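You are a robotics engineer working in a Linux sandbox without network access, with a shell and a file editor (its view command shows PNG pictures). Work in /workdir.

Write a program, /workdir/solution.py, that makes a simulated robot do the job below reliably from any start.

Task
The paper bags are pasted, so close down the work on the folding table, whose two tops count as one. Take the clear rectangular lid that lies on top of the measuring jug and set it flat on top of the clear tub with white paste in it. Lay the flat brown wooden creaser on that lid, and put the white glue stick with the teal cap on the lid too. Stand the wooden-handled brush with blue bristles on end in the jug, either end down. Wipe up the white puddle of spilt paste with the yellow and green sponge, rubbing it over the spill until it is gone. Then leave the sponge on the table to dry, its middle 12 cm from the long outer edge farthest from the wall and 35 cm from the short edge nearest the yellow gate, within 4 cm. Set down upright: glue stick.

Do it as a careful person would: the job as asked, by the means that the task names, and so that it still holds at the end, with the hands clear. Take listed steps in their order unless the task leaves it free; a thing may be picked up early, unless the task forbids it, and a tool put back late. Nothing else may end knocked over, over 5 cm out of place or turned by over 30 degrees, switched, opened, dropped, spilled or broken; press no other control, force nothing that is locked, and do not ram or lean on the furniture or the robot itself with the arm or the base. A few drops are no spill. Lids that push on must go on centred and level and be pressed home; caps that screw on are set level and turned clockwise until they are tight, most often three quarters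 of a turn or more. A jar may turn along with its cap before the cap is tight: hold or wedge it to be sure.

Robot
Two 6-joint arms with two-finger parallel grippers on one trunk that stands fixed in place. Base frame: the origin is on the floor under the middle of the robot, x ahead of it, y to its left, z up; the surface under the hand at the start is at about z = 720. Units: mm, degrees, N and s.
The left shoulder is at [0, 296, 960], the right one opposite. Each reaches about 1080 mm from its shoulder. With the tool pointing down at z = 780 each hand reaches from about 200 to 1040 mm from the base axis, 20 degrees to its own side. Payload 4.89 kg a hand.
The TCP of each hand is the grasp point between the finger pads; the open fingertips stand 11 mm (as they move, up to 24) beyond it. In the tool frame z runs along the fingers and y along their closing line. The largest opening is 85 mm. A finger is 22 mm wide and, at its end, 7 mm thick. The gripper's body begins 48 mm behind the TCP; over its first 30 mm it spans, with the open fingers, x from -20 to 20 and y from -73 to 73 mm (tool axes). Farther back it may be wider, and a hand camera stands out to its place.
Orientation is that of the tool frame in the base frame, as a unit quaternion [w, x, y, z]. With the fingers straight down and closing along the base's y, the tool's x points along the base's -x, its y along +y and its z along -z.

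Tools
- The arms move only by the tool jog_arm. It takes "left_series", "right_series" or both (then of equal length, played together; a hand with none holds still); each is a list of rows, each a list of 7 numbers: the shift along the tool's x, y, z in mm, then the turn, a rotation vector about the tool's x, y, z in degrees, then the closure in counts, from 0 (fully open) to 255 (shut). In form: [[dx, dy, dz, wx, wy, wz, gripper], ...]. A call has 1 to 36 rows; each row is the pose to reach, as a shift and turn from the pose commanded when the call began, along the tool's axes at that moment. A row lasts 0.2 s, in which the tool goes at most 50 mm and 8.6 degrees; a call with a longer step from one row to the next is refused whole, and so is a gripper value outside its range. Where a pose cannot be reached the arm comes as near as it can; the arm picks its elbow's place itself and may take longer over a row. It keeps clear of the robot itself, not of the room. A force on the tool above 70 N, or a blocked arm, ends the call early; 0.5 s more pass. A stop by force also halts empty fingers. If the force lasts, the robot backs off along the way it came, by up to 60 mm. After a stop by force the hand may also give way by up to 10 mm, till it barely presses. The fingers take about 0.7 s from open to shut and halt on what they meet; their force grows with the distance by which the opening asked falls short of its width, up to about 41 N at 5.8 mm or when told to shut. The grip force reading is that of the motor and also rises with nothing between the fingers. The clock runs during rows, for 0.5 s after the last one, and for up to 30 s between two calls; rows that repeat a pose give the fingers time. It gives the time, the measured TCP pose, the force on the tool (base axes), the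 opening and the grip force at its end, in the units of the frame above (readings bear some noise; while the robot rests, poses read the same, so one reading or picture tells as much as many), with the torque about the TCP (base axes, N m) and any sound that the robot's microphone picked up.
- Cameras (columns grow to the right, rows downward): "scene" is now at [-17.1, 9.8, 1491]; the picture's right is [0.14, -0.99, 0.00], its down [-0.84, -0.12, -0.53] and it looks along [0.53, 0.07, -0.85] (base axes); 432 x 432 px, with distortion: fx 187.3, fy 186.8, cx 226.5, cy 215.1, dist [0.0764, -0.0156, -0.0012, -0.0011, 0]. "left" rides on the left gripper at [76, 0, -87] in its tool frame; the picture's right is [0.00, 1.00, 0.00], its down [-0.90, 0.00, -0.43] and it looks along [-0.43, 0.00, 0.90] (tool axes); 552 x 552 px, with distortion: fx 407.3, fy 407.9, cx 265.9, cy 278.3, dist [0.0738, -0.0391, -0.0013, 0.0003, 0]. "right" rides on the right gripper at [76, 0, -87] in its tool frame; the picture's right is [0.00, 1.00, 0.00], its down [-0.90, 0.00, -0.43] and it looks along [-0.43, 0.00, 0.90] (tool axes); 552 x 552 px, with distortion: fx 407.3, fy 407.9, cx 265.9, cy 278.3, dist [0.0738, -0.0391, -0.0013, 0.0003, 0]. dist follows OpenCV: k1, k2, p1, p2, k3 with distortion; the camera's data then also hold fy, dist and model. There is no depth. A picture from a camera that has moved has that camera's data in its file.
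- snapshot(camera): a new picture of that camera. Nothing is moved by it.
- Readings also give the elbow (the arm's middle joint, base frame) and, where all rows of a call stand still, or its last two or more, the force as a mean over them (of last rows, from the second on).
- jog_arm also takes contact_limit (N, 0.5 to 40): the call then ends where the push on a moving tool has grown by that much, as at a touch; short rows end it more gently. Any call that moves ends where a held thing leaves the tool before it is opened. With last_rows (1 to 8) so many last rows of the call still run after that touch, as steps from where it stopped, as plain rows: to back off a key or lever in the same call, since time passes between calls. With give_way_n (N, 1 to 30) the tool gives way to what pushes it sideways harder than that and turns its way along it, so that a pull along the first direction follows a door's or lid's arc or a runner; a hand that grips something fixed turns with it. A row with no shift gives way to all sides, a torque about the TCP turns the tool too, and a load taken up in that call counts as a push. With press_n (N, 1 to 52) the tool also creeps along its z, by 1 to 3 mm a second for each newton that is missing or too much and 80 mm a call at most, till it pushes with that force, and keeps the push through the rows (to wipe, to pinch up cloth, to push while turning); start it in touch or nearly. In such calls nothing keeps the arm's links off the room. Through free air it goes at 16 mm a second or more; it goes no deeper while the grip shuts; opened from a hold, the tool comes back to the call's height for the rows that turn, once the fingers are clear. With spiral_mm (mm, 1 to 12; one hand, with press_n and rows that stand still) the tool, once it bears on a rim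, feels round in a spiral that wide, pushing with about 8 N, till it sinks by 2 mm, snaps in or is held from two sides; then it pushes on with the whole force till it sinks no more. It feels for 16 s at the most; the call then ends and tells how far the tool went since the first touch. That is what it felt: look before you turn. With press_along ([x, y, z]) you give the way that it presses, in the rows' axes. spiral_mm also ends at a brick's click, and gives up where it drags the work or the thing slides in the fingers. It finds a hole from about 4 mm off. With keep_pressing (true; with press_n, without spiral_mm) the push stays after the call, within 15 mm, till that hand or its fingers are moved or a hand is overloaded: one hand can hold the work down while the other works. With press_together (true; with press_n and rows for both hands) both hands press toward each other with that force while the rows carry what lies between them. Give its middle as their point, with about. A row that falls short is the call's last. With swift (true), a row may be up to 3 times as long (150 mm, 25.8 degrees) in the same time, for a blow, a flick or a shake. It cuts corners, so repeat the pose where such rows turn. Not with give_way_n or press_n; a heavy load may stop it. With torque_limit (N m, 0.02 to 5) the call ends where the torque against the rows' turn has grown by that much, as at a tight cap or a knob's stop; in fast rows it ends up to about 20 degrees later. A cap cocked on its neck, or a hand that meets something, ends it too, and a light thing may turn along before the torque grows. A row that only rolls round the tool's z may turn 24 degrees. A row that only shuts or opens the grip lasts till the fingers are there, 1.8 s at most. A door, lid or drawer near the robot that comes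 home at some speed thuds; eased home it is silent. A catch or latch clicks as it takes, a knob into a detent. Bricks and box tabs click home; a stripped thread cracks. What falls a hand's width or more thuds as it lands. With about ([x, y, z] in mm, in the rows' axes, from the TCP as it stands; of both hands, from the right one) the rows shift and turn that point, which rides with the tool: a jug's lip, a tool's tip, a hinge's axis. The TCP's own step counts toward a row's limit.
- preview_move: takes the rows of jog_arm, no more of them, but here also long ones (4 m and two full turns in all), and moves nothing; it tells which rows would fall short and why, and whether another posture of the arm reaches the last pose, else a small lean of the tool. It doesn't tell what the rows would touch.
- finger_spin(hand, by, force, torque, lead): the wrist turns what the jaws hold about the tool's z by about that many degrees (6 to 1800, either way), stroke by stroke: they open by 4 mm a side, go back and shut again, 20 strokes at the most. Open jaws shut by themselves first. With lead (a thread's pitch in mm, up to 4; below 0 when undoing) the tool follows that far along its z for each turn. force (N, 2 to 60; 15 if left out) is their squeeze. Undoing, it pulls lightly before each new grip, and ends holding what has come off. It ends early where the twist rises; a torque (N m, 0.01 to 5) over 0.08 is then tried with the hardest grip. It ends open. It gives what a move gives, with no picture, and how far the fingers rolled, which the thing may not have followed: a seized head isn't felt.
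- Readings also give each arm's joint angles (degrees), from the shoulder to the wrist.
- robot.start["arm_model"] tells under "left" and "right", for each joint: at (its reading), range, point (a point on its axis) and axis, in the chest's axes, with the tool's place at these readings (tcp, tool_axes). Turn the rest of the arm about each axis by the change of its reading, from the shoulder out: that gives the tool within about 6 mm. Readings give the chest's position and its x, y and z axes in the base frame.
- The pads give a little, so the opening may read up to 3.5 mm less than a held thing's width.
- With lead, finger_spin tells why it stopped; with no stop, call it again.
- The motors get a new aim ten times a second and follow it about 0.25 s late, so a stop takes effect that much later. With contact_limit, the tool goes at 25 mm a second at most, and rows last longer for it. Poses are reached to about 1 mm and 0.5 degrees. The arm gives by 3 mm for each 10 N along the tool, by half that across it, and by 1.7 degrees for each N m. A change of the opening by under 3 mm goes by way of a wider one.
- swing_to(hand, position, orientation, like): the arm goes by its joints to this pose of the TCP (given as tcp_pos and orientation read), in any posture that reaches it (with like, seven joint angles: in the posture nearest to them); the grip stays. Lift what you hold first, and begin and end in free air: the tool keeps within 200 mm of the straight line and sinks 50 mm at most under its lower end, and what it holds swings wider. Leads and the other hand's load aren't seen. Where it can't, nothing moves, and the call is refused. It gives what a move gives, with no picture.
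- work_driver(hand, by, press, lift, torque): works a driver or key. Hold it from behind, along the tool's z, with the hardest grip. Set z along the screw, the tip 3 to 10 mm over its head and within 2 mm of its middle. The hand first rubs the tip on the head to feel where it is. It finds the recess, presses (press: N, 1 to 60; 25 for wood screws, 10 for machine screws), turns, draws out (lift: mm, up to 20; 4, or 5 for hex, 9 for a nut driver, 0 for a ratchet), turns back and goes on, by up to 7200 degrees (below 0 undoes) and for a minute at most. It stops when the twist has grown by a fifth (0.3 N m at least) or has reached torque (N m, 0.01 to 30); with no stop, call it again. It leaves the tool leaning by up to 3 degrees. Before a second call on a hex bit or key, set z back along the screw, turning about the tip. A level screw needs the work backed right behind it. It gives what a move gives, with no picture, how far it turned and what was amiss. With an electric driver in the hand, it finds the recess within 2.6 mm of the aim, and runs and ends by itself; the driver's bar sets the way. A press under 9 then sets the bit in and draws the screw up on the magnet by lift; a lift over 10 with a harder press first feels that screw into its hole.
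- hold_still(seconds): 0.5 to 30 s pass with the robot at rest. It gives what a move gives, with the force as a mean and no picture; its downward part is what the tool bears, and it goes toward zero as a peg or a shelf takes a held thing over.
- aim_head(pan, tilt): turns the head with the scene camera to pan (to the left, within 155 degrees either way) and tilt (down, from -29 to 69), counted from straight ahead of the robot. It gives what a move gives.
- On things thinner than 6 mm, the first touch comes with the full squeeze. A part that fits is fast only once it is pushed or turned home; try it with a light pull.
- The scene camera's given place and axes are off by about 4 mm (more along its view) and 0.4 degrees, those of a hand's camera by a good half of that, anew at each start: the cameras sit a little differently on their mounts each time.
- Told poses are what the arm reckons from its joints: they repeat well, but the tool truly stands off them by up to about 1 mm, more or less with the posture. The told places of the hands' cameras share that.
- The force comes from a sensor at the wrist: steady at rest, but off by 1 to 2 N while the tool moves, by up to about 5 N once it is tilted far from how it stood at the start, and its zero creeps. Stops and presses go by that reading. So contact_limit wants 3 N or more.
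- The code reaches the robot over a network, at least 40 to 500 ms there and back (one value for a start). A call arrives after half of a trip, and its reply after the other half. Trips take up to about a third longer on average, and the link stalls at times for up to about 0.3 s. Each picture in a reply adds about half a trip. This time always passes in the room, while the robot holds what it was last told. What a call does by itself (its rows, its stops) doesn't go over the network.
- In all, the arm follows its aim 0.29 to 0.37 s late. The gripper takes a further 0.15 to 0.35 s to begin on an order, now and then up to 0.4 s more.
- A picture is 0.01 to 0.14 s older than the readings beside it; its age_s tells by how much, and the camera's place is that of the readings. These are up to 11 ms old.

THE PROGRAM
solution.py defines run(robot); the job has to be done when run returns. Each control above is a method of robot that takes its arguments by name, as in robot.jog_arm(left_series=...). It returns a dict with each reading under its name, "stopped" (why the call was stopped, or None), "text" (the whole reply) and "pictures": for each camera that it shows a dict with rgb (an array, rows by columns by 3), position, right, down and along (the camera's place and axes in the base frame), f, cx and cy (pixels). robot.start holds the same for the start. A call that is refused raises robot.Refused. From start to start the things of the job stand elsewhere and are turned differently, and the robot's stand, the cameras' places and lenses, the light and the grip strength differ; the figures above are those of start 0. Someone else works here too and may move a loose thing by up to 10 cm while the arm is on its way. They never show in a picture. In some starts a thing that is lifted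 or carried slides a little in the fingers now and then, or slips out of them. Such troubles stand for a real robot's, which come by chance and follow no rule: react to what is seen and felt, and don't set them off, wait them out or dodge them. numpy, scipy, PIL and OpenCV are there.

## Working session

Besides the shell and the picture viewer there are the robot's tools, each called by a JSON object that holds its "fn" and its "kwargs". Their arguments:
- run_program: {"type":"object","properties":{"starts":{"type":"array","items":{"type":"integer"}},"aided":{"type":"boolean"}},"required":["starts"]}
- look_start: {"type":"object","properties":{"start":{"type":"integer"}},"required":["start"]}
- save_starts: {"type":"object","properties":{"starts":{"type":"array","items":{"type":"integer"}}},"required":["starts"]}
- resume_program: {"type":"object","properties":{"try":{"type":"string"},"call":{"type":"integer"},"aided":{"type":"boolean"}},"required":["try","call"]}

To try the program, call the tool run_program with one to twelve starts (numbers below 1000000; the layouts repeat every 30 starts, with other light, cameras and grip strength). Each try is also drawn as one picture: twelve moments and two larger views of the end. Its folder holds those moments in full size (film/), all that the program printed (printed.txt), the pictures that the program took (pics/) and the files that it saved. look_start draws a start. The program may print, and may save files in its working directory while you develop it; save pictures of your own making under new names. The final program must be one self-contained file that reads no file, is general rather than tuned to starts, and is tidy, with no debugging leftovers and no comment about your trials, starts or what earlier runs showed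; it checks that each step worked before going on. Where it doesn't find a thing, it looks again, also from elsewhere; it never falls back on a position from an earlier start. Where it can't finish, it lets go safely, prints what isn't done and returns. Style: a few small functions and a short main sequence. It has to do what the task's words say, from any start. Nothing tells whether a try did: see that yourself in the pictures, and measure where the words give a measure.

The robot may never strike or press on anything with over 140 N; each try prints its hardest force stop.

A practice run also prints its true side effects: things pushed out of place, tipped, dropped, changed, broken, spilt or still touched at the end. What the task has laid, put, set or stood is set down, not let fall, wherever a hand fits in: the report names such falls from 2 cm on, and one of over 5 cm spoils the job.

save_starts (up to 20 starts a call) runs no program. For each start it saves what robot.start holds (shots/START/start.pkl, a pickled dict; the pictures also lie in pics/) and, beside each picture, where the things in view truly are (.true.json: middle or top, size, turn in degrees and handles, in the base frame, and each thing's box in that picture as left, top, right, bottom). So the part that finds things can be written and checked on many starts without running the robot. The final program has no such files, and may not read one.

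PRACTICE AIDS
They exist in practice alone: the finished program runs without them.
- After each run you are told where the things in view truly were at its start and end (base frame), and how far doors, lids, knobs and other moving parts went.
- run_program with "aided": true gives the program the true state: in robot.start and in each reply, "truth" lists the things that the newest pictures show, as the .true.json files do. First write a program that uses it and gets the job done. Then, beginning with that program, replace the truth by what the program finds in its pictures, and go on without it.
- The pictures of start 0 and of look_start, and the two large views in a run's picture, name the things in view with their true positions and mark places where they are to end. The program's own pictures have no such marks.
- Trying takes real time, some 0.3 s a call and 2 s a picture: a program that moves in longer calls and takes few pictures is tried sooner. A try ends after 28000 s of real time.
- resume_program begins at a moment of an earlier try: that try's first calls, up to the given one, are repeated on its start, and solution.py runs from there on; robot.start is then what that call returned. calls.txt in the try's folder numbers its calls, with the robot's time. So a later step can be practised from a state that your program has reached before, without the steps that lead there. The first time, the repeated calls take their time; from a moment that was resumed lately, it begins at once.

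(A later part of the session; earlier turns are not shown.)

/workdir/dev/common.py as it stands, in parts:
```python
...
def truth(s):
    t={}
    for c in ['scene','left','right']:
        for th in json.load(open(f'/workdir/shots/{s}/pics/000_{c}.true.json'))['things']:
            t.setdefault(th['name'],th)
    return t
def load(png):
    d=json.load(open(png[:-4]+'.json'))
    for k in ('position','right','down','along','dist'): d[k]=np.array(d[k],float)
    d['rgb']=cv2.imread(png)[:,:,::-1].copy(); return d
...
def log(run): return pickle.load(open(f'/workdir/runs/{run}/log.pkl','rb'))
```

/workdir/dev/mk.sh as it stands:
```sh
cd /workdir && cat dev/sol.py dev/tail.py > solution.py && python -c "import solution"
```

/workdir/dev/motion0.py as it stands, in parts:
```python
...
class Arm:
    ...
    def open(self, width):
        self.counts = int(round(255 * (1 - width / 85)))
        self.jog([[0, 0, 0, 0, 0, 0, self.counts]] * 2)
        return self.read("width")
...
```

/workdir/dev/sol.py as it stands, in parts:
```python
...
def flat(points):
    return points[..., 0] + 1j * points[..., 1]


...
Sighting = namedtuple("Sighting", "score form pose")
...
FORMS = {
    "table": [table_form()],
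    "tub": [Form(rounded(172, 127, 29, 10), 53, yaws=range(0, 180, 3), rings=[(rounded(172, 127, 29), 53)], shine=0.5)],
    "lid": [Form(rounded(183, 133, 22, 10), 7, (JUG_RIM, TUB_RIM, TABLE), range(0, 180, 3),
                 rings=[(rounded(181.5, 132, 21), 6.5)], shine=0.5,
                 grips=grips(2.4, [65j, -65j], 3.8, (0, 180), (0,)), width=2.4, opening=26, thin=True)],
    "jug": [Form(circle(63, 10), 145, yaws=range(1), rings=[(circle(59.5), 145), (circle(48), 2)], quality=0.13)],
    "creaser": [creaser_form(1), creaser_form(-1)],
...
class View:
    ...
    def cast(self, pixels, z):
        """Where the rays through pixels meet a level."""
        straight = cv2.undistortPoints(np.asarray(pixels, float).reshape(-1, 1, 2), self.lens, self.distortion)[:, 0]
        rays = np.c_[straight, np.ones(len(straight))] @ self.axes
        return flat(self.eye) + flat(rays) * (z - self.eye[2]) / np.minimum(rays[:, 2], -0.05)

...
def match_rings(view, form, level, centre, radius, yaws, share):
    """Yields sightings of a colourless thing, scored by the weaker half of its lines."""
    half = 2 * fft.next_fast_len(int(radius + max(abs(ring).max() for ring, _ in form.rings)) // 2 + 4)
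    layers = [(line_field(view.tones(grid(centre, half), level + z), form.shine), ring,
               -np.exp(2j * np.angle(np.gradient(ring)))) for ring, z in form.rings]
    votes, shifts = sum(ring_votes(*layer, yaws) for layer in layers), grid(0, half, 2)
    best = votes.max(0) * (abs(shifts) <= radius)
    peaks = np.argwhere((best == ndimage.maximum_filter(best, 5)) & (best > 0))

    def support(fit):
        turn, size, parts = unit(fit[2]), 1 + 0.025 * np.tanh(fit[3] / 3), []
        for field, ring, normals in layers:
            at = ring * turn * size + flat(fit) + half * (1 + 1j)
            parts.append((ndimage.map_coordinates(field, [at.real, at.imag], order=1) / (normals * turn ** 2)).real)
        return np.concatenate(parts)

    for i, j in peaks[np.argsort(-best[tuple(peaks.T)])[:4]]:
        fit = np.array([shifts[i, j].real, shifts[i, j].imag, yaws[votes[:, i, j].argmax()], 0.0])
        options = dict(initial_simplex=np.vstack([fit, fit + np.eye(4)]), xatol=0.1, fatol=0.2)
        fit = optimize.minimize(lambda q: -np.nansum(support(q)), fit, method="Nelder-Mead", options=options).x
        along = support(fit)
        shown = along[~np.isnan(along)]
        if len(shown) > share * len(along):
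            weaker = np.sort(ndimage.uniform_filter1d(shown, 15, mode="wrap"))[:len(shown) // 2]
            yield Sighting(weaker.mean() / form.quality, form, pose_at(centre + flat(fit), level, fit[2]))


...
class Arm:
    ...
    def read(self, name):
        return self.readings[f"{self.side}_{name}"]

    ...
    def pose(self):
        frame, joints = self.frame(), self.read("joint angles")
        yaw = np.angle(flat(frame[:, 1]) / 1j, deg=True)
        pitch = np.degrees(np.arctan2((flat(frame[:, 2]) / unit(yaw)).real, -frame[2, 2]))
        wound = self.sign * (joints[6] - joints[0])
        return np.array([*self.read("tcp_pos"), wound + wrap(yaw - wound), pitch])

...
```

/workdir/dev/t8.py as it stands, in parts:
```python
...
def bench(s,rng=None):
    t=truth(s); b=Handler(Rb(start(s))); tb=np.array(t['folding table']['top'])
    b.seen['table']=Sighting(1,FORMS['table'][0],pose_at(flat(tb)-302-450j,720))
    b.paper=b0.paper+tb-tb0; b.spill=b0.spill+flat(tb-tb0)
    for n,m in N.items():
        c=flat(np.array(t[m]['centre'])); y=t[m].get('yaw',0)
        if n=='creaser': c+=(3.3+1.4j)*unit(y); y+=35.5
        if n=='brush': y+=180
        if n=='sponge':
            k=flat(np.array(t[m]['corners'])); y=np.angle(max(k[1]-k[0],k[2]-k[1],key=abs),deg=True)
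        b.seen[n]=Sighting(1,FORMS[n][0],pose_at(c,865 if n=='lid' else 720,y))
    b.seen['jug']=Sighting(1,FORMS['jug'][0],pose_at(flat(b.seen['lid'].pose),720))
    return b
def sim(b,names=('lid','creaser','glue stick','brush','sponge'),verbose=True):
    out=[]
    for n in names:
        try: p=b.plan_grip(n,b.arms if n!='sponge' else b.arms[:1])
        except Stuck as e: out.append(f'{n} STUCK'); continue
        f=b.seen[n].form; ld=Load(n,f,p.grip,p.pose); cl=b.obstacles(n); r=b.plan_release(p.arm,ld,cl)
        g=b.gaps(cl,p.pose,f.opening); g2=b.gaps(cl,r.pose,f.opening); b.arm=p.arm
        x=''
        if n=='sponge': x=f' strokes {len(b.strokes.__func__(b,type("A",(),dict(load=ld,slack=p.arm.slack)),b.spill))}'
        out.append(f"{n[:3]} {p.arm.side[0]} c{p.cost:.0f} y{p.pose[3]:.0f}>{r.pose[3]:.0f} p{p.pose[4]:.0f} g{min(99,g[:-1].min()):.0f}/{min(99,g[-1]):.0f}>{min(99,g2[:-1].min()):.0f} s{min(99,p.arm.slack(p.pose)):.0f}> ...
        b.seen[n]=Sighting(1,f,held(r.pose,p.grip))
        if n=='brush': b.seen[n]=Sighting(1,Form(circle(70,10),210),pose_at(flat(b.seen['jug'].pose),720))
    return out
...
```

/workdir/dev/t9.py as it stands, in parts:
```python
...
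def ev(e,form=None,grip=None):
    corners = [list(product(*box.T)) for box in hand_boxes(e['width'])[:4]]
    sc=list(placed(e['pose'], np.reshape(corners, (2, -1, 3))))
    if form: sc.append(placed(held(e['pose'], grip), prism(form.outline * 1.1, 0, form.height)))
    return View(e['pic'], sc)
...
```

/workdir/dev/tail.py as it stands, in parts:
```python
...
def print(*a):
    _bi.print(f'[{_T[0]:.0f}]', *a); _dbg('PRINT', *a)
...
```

```bash
cd /workdir/dev && python - <<'E'
import pickle,numpy as np
from common import *
R=pickle.load(open('R.pkl','rb'))
f=lambda a:a[:len(a)//2].mean()
for n,th in (('jug',.12),('lid',.42),('tub',.4)):
  for r in sorted([r for r in R if r[0]==n and not r[2] and f(r[3])>th],key=lambda r:-f(r[3])):
    s=int(r[1].split('/')[1]) if r[1][0]=='8' else 0; t=truth(s); c=r[4]
    print(n,r[1],round(f(r[3]),2),c,'dtub',np.round(np.linalg.norm(c-t['paste tub']['centre'][:2])),'djug',np.round(np.linalg.norm(c-t['tub lid']['centre'][:2])),'tab',np.round(c-t['folding table']['top'][:2]))
ims=[log(f'008_start{s}')[i]['pic']['rgb'][:,:,::-1] for s,i in ((4,5),(4,1),(7,5))]+[log('009_start0')[25]['pic']['rgb'][:,:,::-1]]
print([ (e['tag'],np.round(e['pose'])) for e in log('008_start4')])
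cv2.imwrite('a.png',np.vstack([np.hstack(ims[:2]),np.hstack(ims[2:])]))
E
```

```text
jug 8/9/4 0.28 [630.  -1.] dtub 11.0 djug 305.0 tab [-131. -101.]
jug 8/4/6 0.27 [718.  67.] dtub 35.0 djug 316.0 tab [ -93. -133.]
jug 10/43 0.22 [637.  61.] dtub 11.0 djug 427.0 tab [-124.  -89.]
jug 10/43 0.21 [622.  62.] dtub 25.0 djug 427.0 tab [-139.  -88.]
jug 8/1/6 0.19 [737. 109.] dtub 35.0 djug 457.0 tab [-74. -91.]
jug 10/40 0.19 [619.  61.] dtub 28.0 djug 426.0 tab [-142.  -89.]
jug 8/0/4 0.18 [640.  50.] dtub 19.0 djug 417.0 tab [-121. -100.]
jug 10/40 0.18 [637.  63.] dtub 10.0 djug 429.0 tab [-124.  -87.]
jug 8/7/4 0.18 [687.  67.] dtub 97.0 djug 156.0 tab [-124. -133.]
jug 8/9/4 0.18 [621.  -9.] dtub 2.0 djug 296.0 tab [-140. -109.]
jug 10/49 0.17 [644.  63.] dtub 5.0 djug 430.0 tab [-117.  -87.]
jug 10/8 0.16 [643.  58.] dtub 10.0 djug 425.0 tab [-118.  -92.]
jug 10/4 0.16 [642.  62.] dtub 7.0 djug 429.0 tab [-119.  -88.]
jug 8/1/3 0.15 [512. 149.] dtub 228.0 djug 457.0 tab [-299.  -51.]
jug 10/34 0.15 [616.  78.] dtub 32.0 djug 443.0 tab [-145.  -72.]
jug 8/0/6 0.15 [643.  62.] dtub 7.0 djug 429.0 tab [-118.  -88.]
jug 10/37 0.15 [626.  73.] dtub 21.0 djug 438.0 tab [-135.  -77.]
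jug 8/0/3 0.15 [611.  76.] dtub 36.0 djug 440.0 tab [-150.  -74.]
jug 8/6/3 0.14 [492. 101.] dtub 311.0 djug 508.0 tab [-369.  -49.]
jug 10/46 0.14 [645.  63.] dtub 5.0 djug 430.0 tab [-116.  -87.]
jug 8/3/6 0.14 [845. -31.] dtub 35.0 djug 370.0 tab [ -16. -181.]
jug 09/33 0.14 [461. -67.] dtub 229.0 djug 325.0 tab [-300. -217.]
jug 10/37 0.14 [630.  63.] dtub 17.0 djug 429.0 tab [-131.  -87.]
jug 10/46 0.13 [618.  60.] dtub 29.0 djug 425.0 tab [-143.  -90.]
jug 8/9/6 0.13 [632.   0.] dtub 13.0 djug 306.0 tab [-129. -100.]
jug 10/34 0.13 [629.  77.] dtub 19.0 djug 442.0 tab [-132.  -73.]
jug 10/49 0.13 [632.  62.] dtub 15.0 djug 428.0 tab [-129.  -88.]
lid 8/4/1 0.65 [ 464. -471.] dtub 630.0 djug 303.0 tab [-347. -671.]
lid 8/7/1 0.63 [ 466. -467.] dtub 668.0 djug 428.0 tab [-345. -667.]
lid 8/7/1 0.62 [ 466. -476.] dtub 676.0 djug 436.0 tab [-345. -676.]
lid 8/1/1 0.6 [ 462. -471.] dtub 675.0 djug 186.0 tab [-349. -671.]
lid 8/8/1 0.59 [ 480. -469.] dtub 683.0 djug 427.0 tab [-381. -669.]
lid 8/8/1 0.57 [ 479. -462.] dtub 678.0 djug 422.0 tab [-382. -662.]
lid 8/2/1 0.56 [ 511. -510.] dtub 571.0 djug 259.0 tab [-350. -660.]
lid 8/6/1 0.53 [ 509. -511.] dtub 433.0 djug 214.0 tab [-352. -661.]
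lid 8/2/1 0.51 [ 505. -510.] dtub 574.0 djug 263.0 tab [-356. -660.]
lid 8/8/1 0.51 [ 505. -500.] dtub 701.0 djug 441.0 tab [-356. -700.]
lid 8/8/1 0.5 [ 510. -500.] dtub 699.0 djug 439.0 tab [-351. -700.]
lid 8/6/1 0.48 [ 503. -511.] dtub 436.0 djug 218.0 tab [-358. -661.]
lid 8/4/1 0.45 [ 495. -501.] dtub 645.0 djug 308.0 tab [-316. -701.]
lid 8/2/1 0.44 [ 480. -498.] dtub 574.0 djug 269.0 tab [-381. -648.]
tub 8/5/5 0.55 [ 761. -519.] dtub 497.0 djug 237.0 tab [ -50. -669.]
tub 8/10/5 0.53 [ 716. -538.] dtub 576.0 djug 255.0 tab [ -45. -638.]
tub 8/3/5 0.53 [ 808. -544.] dtub 513.0 djug 230.0 tab [ -53. -694.]
tub 10/15 0.44 [633.  67.] dtub 13.0 djug 433.0 tab [-128.  -83.]
tub 10/14 0.44 [633.  67.] dtub 13.0 djug 433.0 tab [-128.  -83.]
tub 10/18 0.43 [633.  67.] dtub 13.0 djug 433.0 tab [-128.  -83.]
tub 8/10/5 0.43 [ 709. -538.] dtub 575.0 djug 251.0 tab [ -52. -638.]
[('survey', array([ 480.,  400., 1180.,   -0.,  -10.])), ('survey', array([ 479., -330., 1180.,   -0.,  -10.])), ('survey', array([ 701.,  300., 1149.,   -0.,   -0.])), ('survey', array([ 480.,   80., 1182.,    0.,  -10.])), ('survey', array([ 650.,  -79., 1150.,   -0.,   -0.])), ('tub lid', array([ 677., -192., 1070.,   79.,  -13.])), ('paste tub', array([733.,  80., 977.,  74.,   6.]))]
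```

View /workdir/dev/a.png

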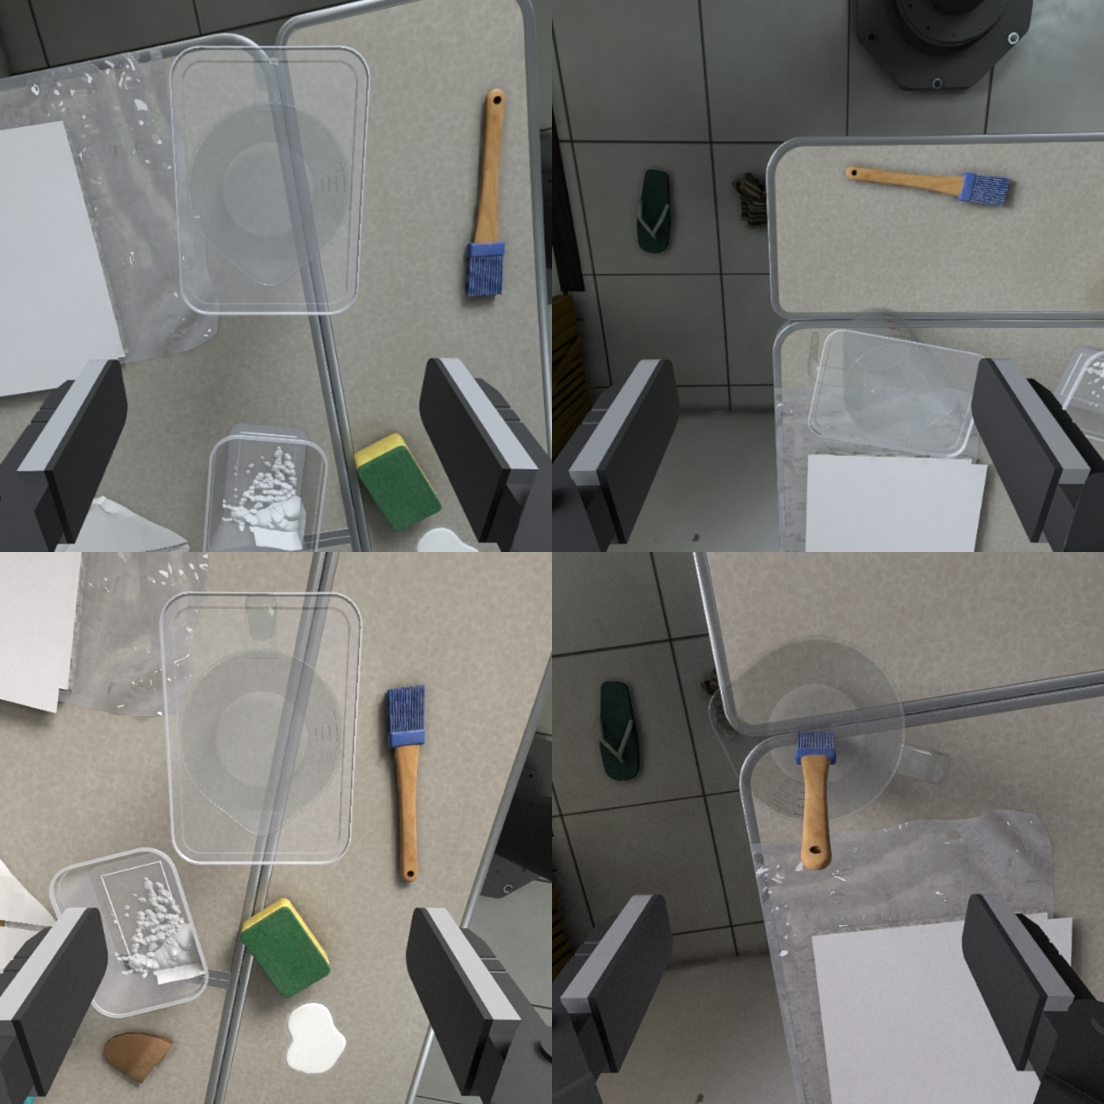

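```bash
cd /workdir/dev && python - <<'E'
from t9 import *
t=truth(4); print(t['tub lid']); e=log('008_start4')[5]; v=ev(e)
c=flat(np.array(t['tub lid']['centre'])); f=FORMS['lid'][0]
for s in match_rings(v,f,865,c,100,np.array(f.yaws,float),0.85): print(round(s.score*.45,2),np.round(s.pose,1))
print(e.get('truth'))
E
```

```text
{'name': 'tub lid', 'centre': [666.0, -245.0, 868.0], 'size': [183.0, 133.0, 7.0], 'yaw': -101.0, 'tilt': 0, 'foot_top_z': [865.0, 872.0], 'box': [295, 203, 339, 233]}
0.79 [ 663.8 -243.5  865.    79.2    0. ]
0.14 [ 721.5 -253.2  865.    90.     0. ]
0.05 [ 729.6 -253.5  865.    88.1    0. ]
0.11 [ 713.8 -253.8  865.    90.     0. ]
{'tub lid': {'name': 'tub lid', 'centre': [666.0, -245.0, 868.0], 'size': [183.0, 133.0, 7.0], 'yaw': -101.0, 'tilt': 0, 'foot_top_z': [865.0, 872.0]}, 'paste tub': {'name': 'paste tub', 'centre': [738.0, 96.0, 747.0], 'size': [172.0, 127.0, 54.0], 'yaw': -106.0, 'tilt': 0, 'foot_top_z': [720.0, 773.0]}, 'wooden creaser': {'name': 'wooden creaser', 'centre': [619.0, 519.0, 724.0], 'size': [70.0, 85.0, 9.0], 'yaw': -177.0, 'tilt': 0, 'foot_top_z': [720.0, 729.0]}, 'glue stick': {'name': 'glue stick', 'centre': [775.0, 404.0, 768.0], 'size': [25.0, 24.0, 97.0], 'yaw': 103.0, 'tilt': 0, 'foot_top_z': [720.0, 817.0]}, 'paste brush': {'name': 'paste brush', 'centre': [442.0, -189.0, 726.0], 'size': [206.0, 36.0, 11.0], 'yaw': 82.0, 'tilt': 0, 'foot_top_z': [720.0, 731.0], 'handles': [[437.0, -227.0, 725.0]]}, 'measuring jug': {'name': 'measuring jug', 'centre': [663.0, -259.0, 792.0], 'size': [173.0, 120.0, 145.0], 'yaw': -101.0, 'tilt': 0, 'foot_top_z': [720.0, 865.0], 'handles': [[647.0, -338.0, 800.0]]}, 'sponge': {'name': 'sponge', 'centre': [582.0, 120.0, 736.0], 'corners': [[626.0, 88.0, 723.0], [595.0, 172.0, 723.0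], [538.0, 152.0, 737.0], [569.0, 67.0, 749.0]], 'top_z': 752.0}, 'folding table': {'name': 'folding table', 'top': [811.0, 200.0, 720.0], 'size': [1200.0, 854.0], 'yaw': -90.0}}
```

```bash
cd /workdir/dev && python - <<'E'
from t9 import *
e=log('008_start4')[5]; v=ev(e); f=FORMS['lid'][0]
depth=v.eye[2]-865-7; c=v.cast([v.lens[0,2],250],872)[0]
for d in (0,.5,1,1j,1+1j,3):
  print(d,[(round(s.score*.45,2),np.round(s.pose[:4],1).tolist()) for s in match_rings(v,f,865,c+d,depth*.62,np.array(f.yaws,float),0.85)][:2])
E
```

```text
0 [(np.float64(0.46), [663.7, -241.1, 865.0, 79.0]), (np.float64(0.14), [721.5, -253.7, 865.0, 90.0])]
0.5 [(np.float64(0.79), [663.8, -243.5, 865.0, 79.3]), (np.float64(0.06), [729.7, -253.0, 865.0, 88.8])]
1 [(np.float64(0.78), [663.7, -243.5, 865.0, 79.2]), (np.float64(0.06), [729.7, -253.1, 865.0, 88.5])]
1j [(np.float64(0.78), [663.8, -243.5, 865.0, 79.2]), (np.float64(0.06), [729.7, -253.1, 865.0, 88.5])]
(1+1j) [(np.float64(0.78), [663.7, -243.6, 865.0, 79.2]), (np.float64(0.06), [729.7, -253.2, 865.0, 88.5])]
3 [(np.float64(0.78), [663.7, -243.5, 865.0, 79.2]), (np.float64(0.06), [729.7, -253.1, 865.0, 88.5])]
```

```bash
cd /workdir/dev && python - <<'E'
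s=open('sol.py').read()
a='''        options = dict(initial_simplex=np.vstack([fit, fit + np.eye(4)]), xatol=0.1, fatol=0.2)
        fit = optimize.minimize(lambda q: -np.nansum(support(q)), fit, method="Nelder-Mead", options=options).x
'''
b='''        fit = max(fit + NUDGES, key=lambda q: np.nansum(support(q)))
        options = dict(initial_simplex=np.vstack([fit, fit + np.eye(4)]), xatol=0.1, fatol=0.2)
        fit = optimize.minimize(lambda q: -np.nansum(support(q)), fit, method="Nelder-Mead", options=options).x
'''
b=b.replace('NUDGES','np.array(list(product((-1.5, 0, 1.5), repeat=4)))')
assert a in s; s=s.replace(a,b)
s=s.replace('yield Sighting(weaker.mean() / form.quality','yield Sighting(weaker.clip(0).mean() / form.quality').replace('quality=0.13','quality=0.16')
open('sol.py','w').write(s)
E
cat > t12.py <<'E'
from t9 import *
import time
t0=time.time(); rng=np.random.default_rng(0)
for s in range(12):
  for i,n,lv in ((5,'lid',865),(6,'tub',720)):
    e=log(f'008_start{s}')[i]; v=ev(e); f=FORMS[n][0]
    depth=v.eye[2]-lv-f.height; c=v.cast([v.lens[0,2],250],lv+f.height)[0]
    print(s,n,[round(float(max(q.score for q in match_rings(v,f,lv,c+complex(*rng.normal(0,3,2)),depth*.62,np.array(f.yaws,float),0.85)))*.45,2) for k in range(8)],end=' ' if i==5 else '\n')
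print((time.time()-t0)/192)
E
python t12.py
```

```text
0 lid [0.78, 0.78, 0.78, 0.78, 0.78, 0.78, 0.78, 0.78] 0 tub [0.95, 0.95, 0.95, 0.95, 0.95, 0.95, 0.95, 0.95]
1 lid [0.85, 0.86, 0.86, 0.86, 0.86, 0.86, 0.86, 0.86] 1 tub [0.95, 0.95, 0.95, 0.95, 0.95, 0.95, 0.95, 0.95]
2 lid [0.84, 0.85, 0.84, 0.84, 0.84, 0.85, 0.85, 0.84] 2 tub [0.96, 0.96, 0.96, 0.96, 0.96, 0.96, 0.96, 0.96]
3 lid [0.88, 0.87, 0.88, 0.88, 0.88, 0.87, 0.88, 0.88] 3 tub [0.94, 0.94, 0.94, 0.94, 0.94, 0.94, 0.94, 0.94]
4 lid [0.78, 0.78, 0.78, 0.78, 0.78, 0.79, 0.78, 0.78] 4 tub [0.96, 0.96, 0.96, 0.96, 0.96, 0.96, 0.96, 0.96]
5 lid [0.84, 0.84, 0.84, 0.84, 0.84, 0.84, 0.84, 0.84] 5 tub [0.95, 0.95, 0.95, 0.95, 0.95, 0.95, 0.95, 0.95]
6 lid [0.85, 0.85, 0.86, 0.85, 0.85, 0.86, 0.86, 0.85] 6 tub [0.96, 0.96, 0.96, 0.96, 0.96, 0.96, 0.96, 0.96]
7 lid [0.66, 0.66, 0.66, 0.66, 0.66, 0.66, 0.66, 0.66] 7 tub [0.96, 0.96, 0.96, 0.96, 0.96, 0.96, 0.96, 0.96]
8 lid [0.8, 0.8, 0.79, 0.79, 0.8, 0.8, 0.8, 0.79] 8 tub [0.94, 0.94, 0.94, 0.94, 0.94, 0.94, 0.94, 0.94]
9 lid [0.83, 0.83, 0.83, 0.83, 0.83, 0.84, 0.83, 0.83] 9 tub [0.96, 0.96, 0.96, 0.96, 0.96, 0.96, 0.96, 0.96]
10 lid [0.82, 0.82, 0.82, 0.82, 0.82, 0.82, 0.82, 0.82] 10 tub [0.96, 0.96, 0.96, 0.96, 0.96, 0.96, 0.96, 0.96]
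11 lid [0.78, 0.78, 0.78, 0.78, 0.78, 0.78, 0.78, 0.78] 11 tub [0.96, 0.96, 0.96, 0.96, 0.96, 0.96, 0.96, 0.96]
0.2382549506922563
```

```bash
cd /workdir && sed -i 's/ b.spill=b0.spill+flat(tb-tb0)/ b.spill=b.stain=b0.spill+flat(tb-tb0)/; s/slack=p.arm.slack)),b.spill))/slack=p.arm.slack))))/' dev/t8.py && sh dev/mk.sh && cd dev && python t8.py | awk -F'|' '{print $1 "|" $5}' | cut -c1-130
```

```text
0 lid r c933 y-113>7 p0 g10/19>11 s99>99       | spo l c112 y-101>-90 p0 g82/99>62 s99>99 strokes 27 1.7s
1 lid r c1020 y85>83 p0 g8/19>11 s99>83        | spo l c67 y-45>-30 p0 g71/99>90 s99>99 strokes 20 1.5s
2 lid r c924 y8>88 p0 g9/19>11 s99>56          | spo l c110 y30>-30 p0 g34/99>52 s99>99 strokes 20 1.7s
3 lid r c903 y-59>-2 p0 g10/19>11 s99>45       | spo l c121 y55>-30 p0 g99/99>99 s99>99 strokes 20 1.2s
4 lid r c971 y79>74 p0 g9/19>11 s99>99         | spo l c165 y-70>-60 p0 g18/99>99 s99>99 strokes 20 1.8s
5 lid r c933 y-63>-12 p0 g9/19>11 s99>99       | spo l c118 y-63>0 p0 g34/90>52 s99>99 strokes 20 1.8s
6 lid r c921 y-30>-79 p0 g9/19>11 s99>99       | spo l c128 y-89>-0 p0 g99/99>52 s99>99 strokes 20 1.7s
7 lid r c990 y-79>-64 p0 g9/19>11 s99>96       | spo l c576 y-45>-0 p0 g9/64>44 s99>99 strokes 20 1.7s
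8 lid r c1006 y103>-36 p0 g9/19>11 s99>71      | spo l c84 y-55>-30 p0 g67/82>47 s99>99 strokes 20 1.6s
9 lid r c944 y102>46 p0 g9/19>11 s99>99        | spo l c203 y3>-30 p0 g52/41>44 s99>99 strokes 20 1.7s
10 lid r c922 y105>57 p0 g10/19>11 s99>99       | spo l c138 y-82>-60 p0 g71/99>98 s99>99 strokes 20 1.7s
11 lid r c979 y58>91 p0 g8/19>11 s99>99         | spo l c134 y-77>-60 p0 g99/99>98 s99>99 strokes 20 2.1s
12 lid r c929 y88>122 p0 g10/19>11 s99>99       | spo l c87 y35>-30 p0 g99/99>89 s99>99 strokes 20 1.7s
13 lid r c952 y90>90 p0 g9/19>11 s99>99         | spo l c94 y-4>-30 p0 g45/99>66 s99>99 strokes 20 1.8s
14 lid r c946 y91>48 p0 g9/19>11 s99>99         | spo l c132 y-20>-30 p0 g99/99>23 s99>99 strokes 20 1.6s
15 lid r c973 y112>104 p0 g9/19>11 s99>99       | spo l c111 y-82>-30 p0 g31/99>53 s99>99 strokes 20 2.3s
16 lid r c877 y-4>22 p0 g10/19>11 s99>67        | spo l c106 y-84>-60 p0 g43/99>99 s99>99 strokes 20 1.6s
17 lid r c932 y15>77 p0 g9/19>11 s99>57         | spo l c118 y-53>-60 p0 g86/99>88 s99>99 strokes 20 2.5s
18 lid r c934 y20>101 p0 g9/19>11 s99>99        | spo l c121 y-57>-60 p0 g36/99>47 s99>99 strokes 20 1.9s
19 lid r c974 y81>90 p0 g9/19>11 s99>99         | spo l c200 y-91>-90 p0 g39/60>52 s99>99 strokes 15 1.9s
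20 lid r c950 y118>61 p0 g9/19>11 s95>99        | spo l c102 y3>-30 p0 g60/99>25 s99>99 strokes 20 2.1s
21 lid r c913 y76>83 p0 g9/19>11 s99>99         | spo l c101 y-78>-60 p0 g99/99>68 s99>99 strokes 20 2.3s
22 lid r c919 y-92>11 p0 g10/19>11 s99>99       | spo l c111 y29>-30 p0 g64/99>41 s99>99 strokes 27 1.7s
23 lid r c919 y-57>-16 p0 g9/19>11 s99>99       | spo l c128 y6>-0 p0 g39/99>51 s99>99 strokes 20 1.8s
24 lid r c931 y94>76 p0 g10/19>11 s99>52        | spo l c71 y-49>-30 p0 g52/99>35 s99>99 strokes 20 1.7s
25 lid r c936 y37>16 p0 g9/19>11 s99>99         | spo l c94 y-26>-30 p0 g24/93>99 s99>99 strokes 20 1.8s
26 lid r c949 y103>-23 p0 g9/19>11 s99>99       | spo l c142 y-112>-90 p0 g76/99>70 s99>99 strokes 20 2.0s
27 lid r c957 y118>90 p0 g9/19>11 s99>99        | spo l c108 y-91>-60 p0 g49/99>65 s99>99 strokes 20 2.3s
28 lid r c903 y-18>21 p0 g9/19>11 s99>99        | spo l c92 y-53>-60 p0 g95/99>69 s99>99 strokes 20 1.8s
29 lid r c941 y43>67 p0 g10/19>11 s99>99        | spo l c90 y-94>-90 p0 g40/99>24 s99>99 strokes 20 1.6s
```

{"fn": "run_program", "kwargs": {"starts": [0,1,2,3,4,5,6,7]}}

```text
start 0: the program ran to its end; ended at 280 s after 118 calls; force stops 0; side effects: none; picture: runs/011_start0/film.png
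truly, at the start (base frame, mm): tub lid middle [593.0, -364.0, 868.0], turned 67.0 degrees; paste tub middle [646.0, 68.0, 747.0], turned -173.0 degrees; wooden creaser middle [626.0, 226.0, 724.0], turned 30.0 degrees; glue stick middle [854.0, 260.0, 768.0], turned 28.0 degrees; paste brush middle [557.0, -116.0, 726.0], turned -148.0 degrees; measuring jug middle [599.0, -351.0, 792.0], turned 67.0 degrees; sponge middle [385.0, -2.0, 736.0]; folding table top [761.0, 150.0, 720.0], turned -90.0 degrees
truly, at the end (base frame, mm): tub lid middle [641.0, 66.0, 777.0], turned -173.0 degrees; paste tub middle [646.0, 68.0, 747.0], turned -173.0 degrees; wooden creaser middle [666.0, 66.0, 781.0], turned -30.0 degrees; glue stick middle [586.0, 32.0, 825.0], turned 60.0 degrees; paste brush middle [633.0, -365.0, 824.0], turned -178.0 degrees; measuring jug middle [599.0, -351.0, 792.0], turned 67.0 degrees; sponge middle [455.0, -100.0, 736.0]; folding table top [761.0, 150.0, 720.0], turned -90.0 degrees
[269] Trying again: the jug was not found

start 1: the program ran to its end; ended at 380 s after 179 calls; force stops 0; side effects: none; picture: runs/011_start1/film.png
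truly, at the start (base frame, mm): tub lid middle [549.0, -307.0, 868.0], turned -95.0 degrees; paste tub middle [740.0, 144.0, 747.0], turned 83.0 degrees; wooden creaser middle [677.0, 383.0, 724.0], turned 93.0 degrees; glue stick middle [876.0, 407.0, 768.0], turned -14.0 degrees; paste brush middle [528.0, -64.0, 726.0], turned -142.0 degrees; measuring jug middle [548.0, -322.0, 792.0], turned -95.0 degrees; sponge middle [507.0, 139.0, 736.0]; folding table top [811.0, 200.0, 720.0], turned -90.0 degrees
truly, at the end (base frame, mm): tub lid middle [740.0, 150.0, 777.0], turned 83.0 degrees; paste tub middle [741.0, 143.0, 747.0], turned 83.0 degrees; wooden creaser middle [739.0, 122.0, 781.0], turned 106.0 degrees; glue stick middle [723.0, 209.0, 825.0], turned 40.0 degrees; paste brush middle [583.0, -308.0, 822.0], turned 179.0 degrees; measuring jug middle [547.0, -322.0, 792.0], turned -95.0 degrees; sponge middle [507.0, -52.0, 736.0]; folding table top [811.0, 200.0, 720.0], turned -90.0 degrees
[51] Trying again: the lid slipped out of the fingers
[77] Trying again: the fingers missed the lid
[95] Trying again: the fingers missed the lid
[114] Trying again: the fingers missed the lid
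[132] Trying again: the fingers missed the lid
[252] Trying again: the brush slipped out of the fingers
[274] Trying again: the brush slipped out of the fingers

start 2: the program ran to its end; ended at 280 s after 127 calls; force stops 0; side effects: none; picture: runs/011_start2/film.png
truly, at the start (base frame, mm): tub lid middle [660.0, -298.0, 868.0], turned 8.0 degrees; paste tub middle [750.0, 9.0, 747.0], turned 88.0 degrees; wooden creaser middle [714.0, 167.0, 724.0], turned 129.0 degrees; glue stick middle [839.0, 253.0, 768.0], turned -165.0 degrees; paste brush middle [458.0, -41.0, 726.0], turned -94.0 degrees; measuring jug middle [674.0, -296.0, 792.0], turned 8.0 degrees; sponge middle [587.0, 64.0, 736.0]; folding table top [861.0, 150.0, 720.0], turned -90.0 degrees
truly, at the end (base frame, mm): tub lid middle [747.0, 4.0, 777.0], turned 88.0 degrees; paste tub middle [750.0, 9.0, 747.0], turned 88.0 degrees; wooden creaser middle [750.0, 27.0, 781.0], turned 139.0 degrees; glue stick middle [719.0, -54.0, 825.0], turned 163.0 degrees; paste brush middle [695.0, -299.0, 823.0], turned 179.0 degrees; measuring jug middle [674.0, -297.0, 792.0], turned 8.0 degrees; sponge middle [559.0, -102.0, 736.0]; folding table top [861.0, 150.0, 720.0], turned -90.0 degrees
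[105] Trying again: the arm did not get where it was sent
[107] Trying again: the creaser slipped out of the fingers

start 3: the program ran to its end; ended at 280 s after 118 calls; force stops 0; side effects: none; picture: runs/011_start3/film.png
truly, at the start (base frame, mm): tub lid middle [672.0, -358.0, 868.0], turned -59.0 degrees; paste tub middle [880.0, -36.0, 747.0], turned -2.0 degrees; wooden creaser middle [563.0, 361.0, 724.0], turned 56.0 degrees; glue stick middle [717.0, 148.0, 768.0], turned -35.0 degrees; paste brush middle [516.0, -77.0, 726.0], turned 14.0 degrees; measuring jug middle [680.0, -371.0, 792.0], turned -59.0 degrees; sponge middle [623.0, 84.0, 736.0]; folding table top [861.0, 150.0, 720.0], turned -90.0 degrees
truly, at the end (base frame, mm): tub lid middle [879.0, -33.0, 777.0], turned -3.0 degrees; paste tub middle [880.0, -36.0, 747.0], turned -2.0 degrees; wooden creaser middle [855.0, -34.0, 781.0], turned -69.0 degrees; glue stick middle [829.0, -9.0, 825.0], turned -68.0 degrees; paste brush middle [706.0, -358.0, 822.0], turned -178.0 degrees; measuring jug middle [679.0, -371.0, 792.0], turned -59.0 degrees; sponge middle [562.0, -101.0, 736.0]; folding table top [861.0, 150.0, 720.0], turned -90.0 degrees

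start 4: the program ran to its end; ended at 456 s after 199 calls; force stops 0; side effects: none; picture: runs/011_start4/film.png
truly, at the start (base frame, mm): tub lid middle [666.0, -245.0, 868.0], turned -101.0 degrees; paste tub middle [738.0, 96.0, 747.0], turned -106.0 degrees; wooden creaser middle [619.0, 519.0, 724.0], turned -177.0 degrees; glue stick middle [775.0, 404.0, 768.0], turned 103.0 degrees; paste brush middle [442.0, -189.0, 726.0], turned 82.0 degrees; measuring jug middle [663.0, -259.0, 792.0], turned -101.0 degrees; sponge middle [582.0, 120.0, 736.0]; folding table top [811.0, 200.0, 720.0], turned -90.0 degrees
truly, at the end (base frame, mm): tub lid middle [739.0, 93.0, 777.0], turned -107.0 degrees; paste tub middle [738.0, 96.0, 747.0], turned -106.0 degrees; wooden creaser middle [751.0, 115.0, 781.0], turned 156.0 degrees; glue stick middle [752.0, 32.0, 825.0], turned 26.0 degrees; paste brush middle [701.0, -246.0, 823.0], turned 180.0 degrees; measuring jug middle [663.0, -259.0, 792.0], turned -101.0 degrees; sponge middle [505.0, -46.0, 736.0]; folding table top [811.0, 200.0, 720.0], turned -90.0 degrees
[250] Trying again: the jug was not found
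[286] Trying again: the jug was not found
[307] Trying again: the jug was not found
[335] Trying again: the jug was not found
[371] Trying again: the jug was not found
[392] Trying again: the jug was not found
[392] Not done: brush in the jug (it did not work in several tries)

start 5: the program ran to its end; ended at 253 s after 105 calls; force stops 0; side effects: sponge was laid on the spill, not wiped over it; picture: runs/011_start5/film.png
truly, at the start (base frame, mm): tub lid middle [624.0, -325.0, 868.0], turned -63.0 degrees; paste tub middle [680.0, -29.0, 747.0], turned -12.0 degrees; wooden creaser middle [624.0, 459.0, 724.0], turned -118.0 degrees; glue stick middle [765.0, 129.0, 768.0], turned 78.0 degrees; paste brush middle [502.0, -282.0, 726.0], turned 86.0 degrees; measuring jug middle [631.0, -338.0, 792.0], turned -63.0 degrees; sponge middle [674.0, 141.0, 736.0]; folding table top [811.0, 150.0, 720.0], turned -90.0 degrees
truly, at the end (base frame, mm): tub lid middle [679.0, -33.0, 777.0], turned -12.0 degrees; paste tub middle [680.0, -29.0, 747.0], turned -12.0 degrees; wooden creaser middle [650.0, -23.0, 781.0], turned -109.0 degrees; glue stick middle [736.0, -22.0, 825.0], turned 96.0 degrees; paste brush middle [658.0, -334.0, 823.0], turned 165.0 degrees; measuring jug middle [630.0, -339.0, 792.0], turned -63.0 degrees; sponge middle [504.0, -100.0, 736.0]; folding table top [811.0, 150.0, 720.0], turned -90.0 degrees

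start 6: the program ran to its end; ended at 263 s after 114 calls; force stops 0; side effects: none; picture: runs/011_start6/film.png
truly, at the start (base frame, mm): tub lid middle [673.0, -374.0, 868.0], turned 150.0 degrees; paste tub middle [706.0, -125.0, 747.0], turned 101.0 degrees; wooden creaser middle [620.0, 100.0, 724.0], turned -88.0 degrees; glue stick middle [771.0, 328.0, 768.0], turned -31.0 degrees; paste brush middle [521.0, -106.0, 726.0], turned 47.0 degrees; measuring jug middle [660.0, -367.0, 792.0], turned 150.0 degrees; sponge middle [490.0, 99.0, 736.0]; folding table top [861.0, 150.0, 720.0], turned -90.0 degrees
truly, at the end (base frame, mm): tub lid middle [702.0, -126.0, 777.0], turned 100.0 degrees; paste tub middle [706.0, -125.0, 747.0], turned 101.0 degrees; wooden creaser middle [702.0, -153.0, 781.0], turned -25.0 degrees; glue stick middle [666.0, -77.0, 825.0], turned -50.0 degrees; paste brush middle [710.0, -383.0, 822.0], turned 163.0 degrees; measuring jug middle [660.0, -367.0, 792.0], turned 150.0 degrees; sponge middle [549.0, -100.0, 736.0]; folding table top [861.0, 150.0, 720.0], turned -90.0 degrees

start 7: the program ran to its end; ended at 300 s after 150 calls; force stops 0; side effects: sponge was laid on the spill, not wiped over it; picture: runs/011_start7/film.png
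truly, at the start (base frame, mm): tub lid middle [663.0, -87.0, 868.0], turned -79.0 degrees; paste tub middle [757.0, 134.0, 747.0], turned -64.0 degrees; wooden creaser middle [736.0, 316.0, 724.0], turned -59.0 degrees; glue stick middle [832.0, 308.0, 768.0], turned -177.0 degrees; paste brush middle [500.0, -67.0, 726.0], turned -73.0 degrees; measuring jug middle [666.0, -101.0, 792.0], turned -79.0 degrees; sponge middle [592.0, 136.0, 736.0]; folding table top [811.0, 200.0, 720.0], turned -90.0 degrees
truly, at the end (base frame, mm): tub lid middle [760.0, 133.0, 777.0], turned -64.0 degrees; paste tub middle [756.0, 134.0, 747.0], turned -64.0 degrees; wooden creaser middle [743.0, 157.0, 781.0], turned -46.0 degrees; glue stick middle [806.0, 96.0, 825.0], turned 149.0 degrees; paste brush middle [505.0, -140.0, 726.0], turned -97.0 degrees; measuring jug middle [666.0, -102.0, 792.0], turned -79.0 degrees; sponge middle [592.0, 136.0, 736.0]; folding table top [811.0, 200.0, 720.0], turned -90.0 degrees
[139] Trying again: the jug was not found
[194] Trying again: the jug was not found
[199] Trying again: the brush slipped out of the fingers
[230] Trying again: the jug was not found
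[269] Trying again: the jug was not found
[276] Trying again: the brush slipped out of the fingers
[284] Not done: brush in the jug (it did not work in several tries)
[292] Not done: spill wiped and sponge laid out (no hand can take the sponge to its place)
```

```bash
cd /workdir; for s in 0 1 2 3 4 5 6 7; do echo "== $s"; grep -E "measure_stain|press_n" runs/011_start$s/debug.txt | cut -c1-200; done; for s in 0 1 2 3 4 5 6 7; do echo "== $s" $(grep -E "spot jug|still_there jug" runs/011_start$s/debug.txt | sed -E 's/spot jug form0 score //; s/ \[[0-9., -]*\]$//; s/still_there jug/ST/; s/spot jug //' | cut -c1-50); done
```

```text
== 0
[188]   PIC 24 #79 g/measure_stain/look
[188] measure_stain 5552 mm2 at (477+207j)
[215]     #88 l 36 rows {'press_n': 6} -> [473.0, 160.1, 753.5, -44.9, 0.0] F [1.5, 2.4, 5.5] w 49.7 5.6  
[220]     #89 l 22 rows {'press_n': 6} -> [420.9, 187.3, 753.4, -44.8, -0.1] F [1.5, 2.8, 5.9] w 49.7 5.6  
[236]   PIC 27 #95 g/measure_stain/look
[236] measure_stain 0 mm2 at 
== 1
[324]   PIC 46 #154 g/measure_stain/look
[324] measure_stain 4909 mm2 at (528+268j)
[349]     #163 l 36 rows {'press_n': 6} -> [507.3, 247.5, 751.8, 0.5, 0.5] F [0.2, 3.1, 5.6] w 49.9 5.5  
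[350]     #164 l 4 rows {'press_n': 6} -> [507.0, 200.5, 754.1, -0.2, -0.1] F [-0.4, 2.5, 4.1] w 49.9 5.4  
[364]   PIC 49 #170 g/measure_stain/look
[364] measure_stain 5 mm2 at (561+276j)
== 2
[224]   PIC 31 #103 g/measure_stain/look
[224] measure_stain 1945 mm2 at (584+201j)
[249]     #112 l 36 rows {'press_n': 6} -> [577.0, 146.3, 751.9, 0.3, 0.0] F [0.3, 3.0, 6.3] w 49.9 5.6  
[263]   PIC 34 #118 g/measure_stain/look
[263] measure_stain 0 mm2 at 
== 3
[219]   PIC 28 #93 g/measure_stain/look
[219] measure_stain 5524 mm2 at (577+205j)
[246]     #102 l 36 rows {'press_n': 6} -> [556.5, 246.7, 752.1, 0.0, 0.1] F [0.4, 3.4, 5.2] w 50.4 5.7  
[248]     #103 l 8 rows {'press_n': 6} -> [556.9, 140.1, 753.2, 0.0, -0.2] F [0.6, 1.9, 5.7] w 50.4 5.4  
[262]   PIC 31 #109 g/measure_stain/look
[262] measure_stain 0 mm2 at 
== 4
[396]   PIC 68 #177 g/measure_stain/look
[396] measure_stain 5499 mm2 at (530+255j)
[425]     #186 l 36 rows {'press_n': 6} -> [511.2, 296.7, 748.5, -0.1, 0.1] F [0.0, 3.1, 6.2] w 50.3 6.1  
[427]     #187 l 8 rows {'press_n': 6} -> [510.1, 190.1, 750.3, 0.0, -0.2] F [-0.3, 2.3, 3.7] w 49.9 6.0  
[443]   PIC 71 #193 g/measure_stain/look
[443] measure_stain 0 mm2 at 
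== 5
[181]   PIC 24 #79 g/measure_stain/look
[181] measure_stain 25458 mm2 at (970+115j)
[209]     #88 l 36 rows {'press_n': 6} -> [938.0, 133.9, 752.4, 0.0, -0.1] F [-0.9, -3.2, 6.3] w 49.7 6.1  
[217]     #89 l 36 rows {'press_n': 6} -> [874.6, 183.2, 752.4, 0.1, -0.1] F [0.3, 3.3, 5.7] w 49.7 6.0  
[220]     #90 l 12 rows {'press_n': 6} -> [874.0, 14.5, 753.3, 0.1, 0.1] F [0.9, 2.7, 5.9] w 49.7 6.4  
[237]   PIC 27 #96 g/measure_stain/look
[237] measure_stain 0 mm2 at 
== 6
[202]   PIC 28 #89 g/measure_stain/look
[202] measure_stain 5563 mm2 at (581+206j)
[229]     #98 l 36 rows {'press_n': 6} -> [561.7, 247.0, 752.2, -0.2, 0.3] F [0.1, 3.7, 5.3] w 50.8 4.8  
[232]     #99 l 8 rows {'press_n': 6} -> [561.1, 140.6, 753.0, -0.2, -0.1] F [-0.1, 3.5, 5.1] w 50.8 5.5  
[245]   PIC 31 #105 g/measure_stain/look
[245] measure_stain 0 mm2 at 
== 7
[290]   PIC 48 #144 g/measure_stain/look
[290] measure_stain 5616 mm2 at (530+259j)
== 0 [140] 2.56 [159] ST True [(1.08, 1.7)] [182] 1.01 [251] NONE [253] NONE [269] NONE [276] 1.05
== 1 [235] 3.90 [257] 3.84 [280] 3.90 [297] ST True [(2.9, 0.6)] [318] 2.07 [377] 2.02
== 2 [176] 2.70 [197] ST True [(2.57, 0.4)] [218] 1.56 [277] 1.51
== 3 [165] 2.51 [192] ST True [(1.04, 3.0)] [213] 1.12 [277] 1.16
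== 4 [174] 2.28 [207] ST True [(2.06, 0.6)] [230] NONE [233] NONE [250] NONE [258] NONE [261] NONE [278] 1.33 [286] NONE [286] NONE [289] NONE [307] NONE [315] NONE [318] NONE [335] NONE [343] NONE [346] NONE [362] 1.21 [371] NONE [371] NONE [374] NONE [392] NONE
== 5 [133] 2.61 [154] ST True [(2.11, 2.1)] [174] 1.31 [250] 1.26
== 6 [152] 2.41 [175] ST True [(2.06, 1.1)] [196] 1.40 [260] 1.40
== 7 [110] 2.11 [134] ST False [(0.85, 4.5)] [137] NONE [139] NONE [155] 2.48 [190] ST False [(0.99, 0.9)] [192] NONE [194] NONE [206] 2.49 [224] ST False [(1.14, 1.4)] [227] NONE [230] NONE [245] 2.54 [263] ST False [(1.31, 1.7)] [266] NONE [269] NONE [284] 2.47
```

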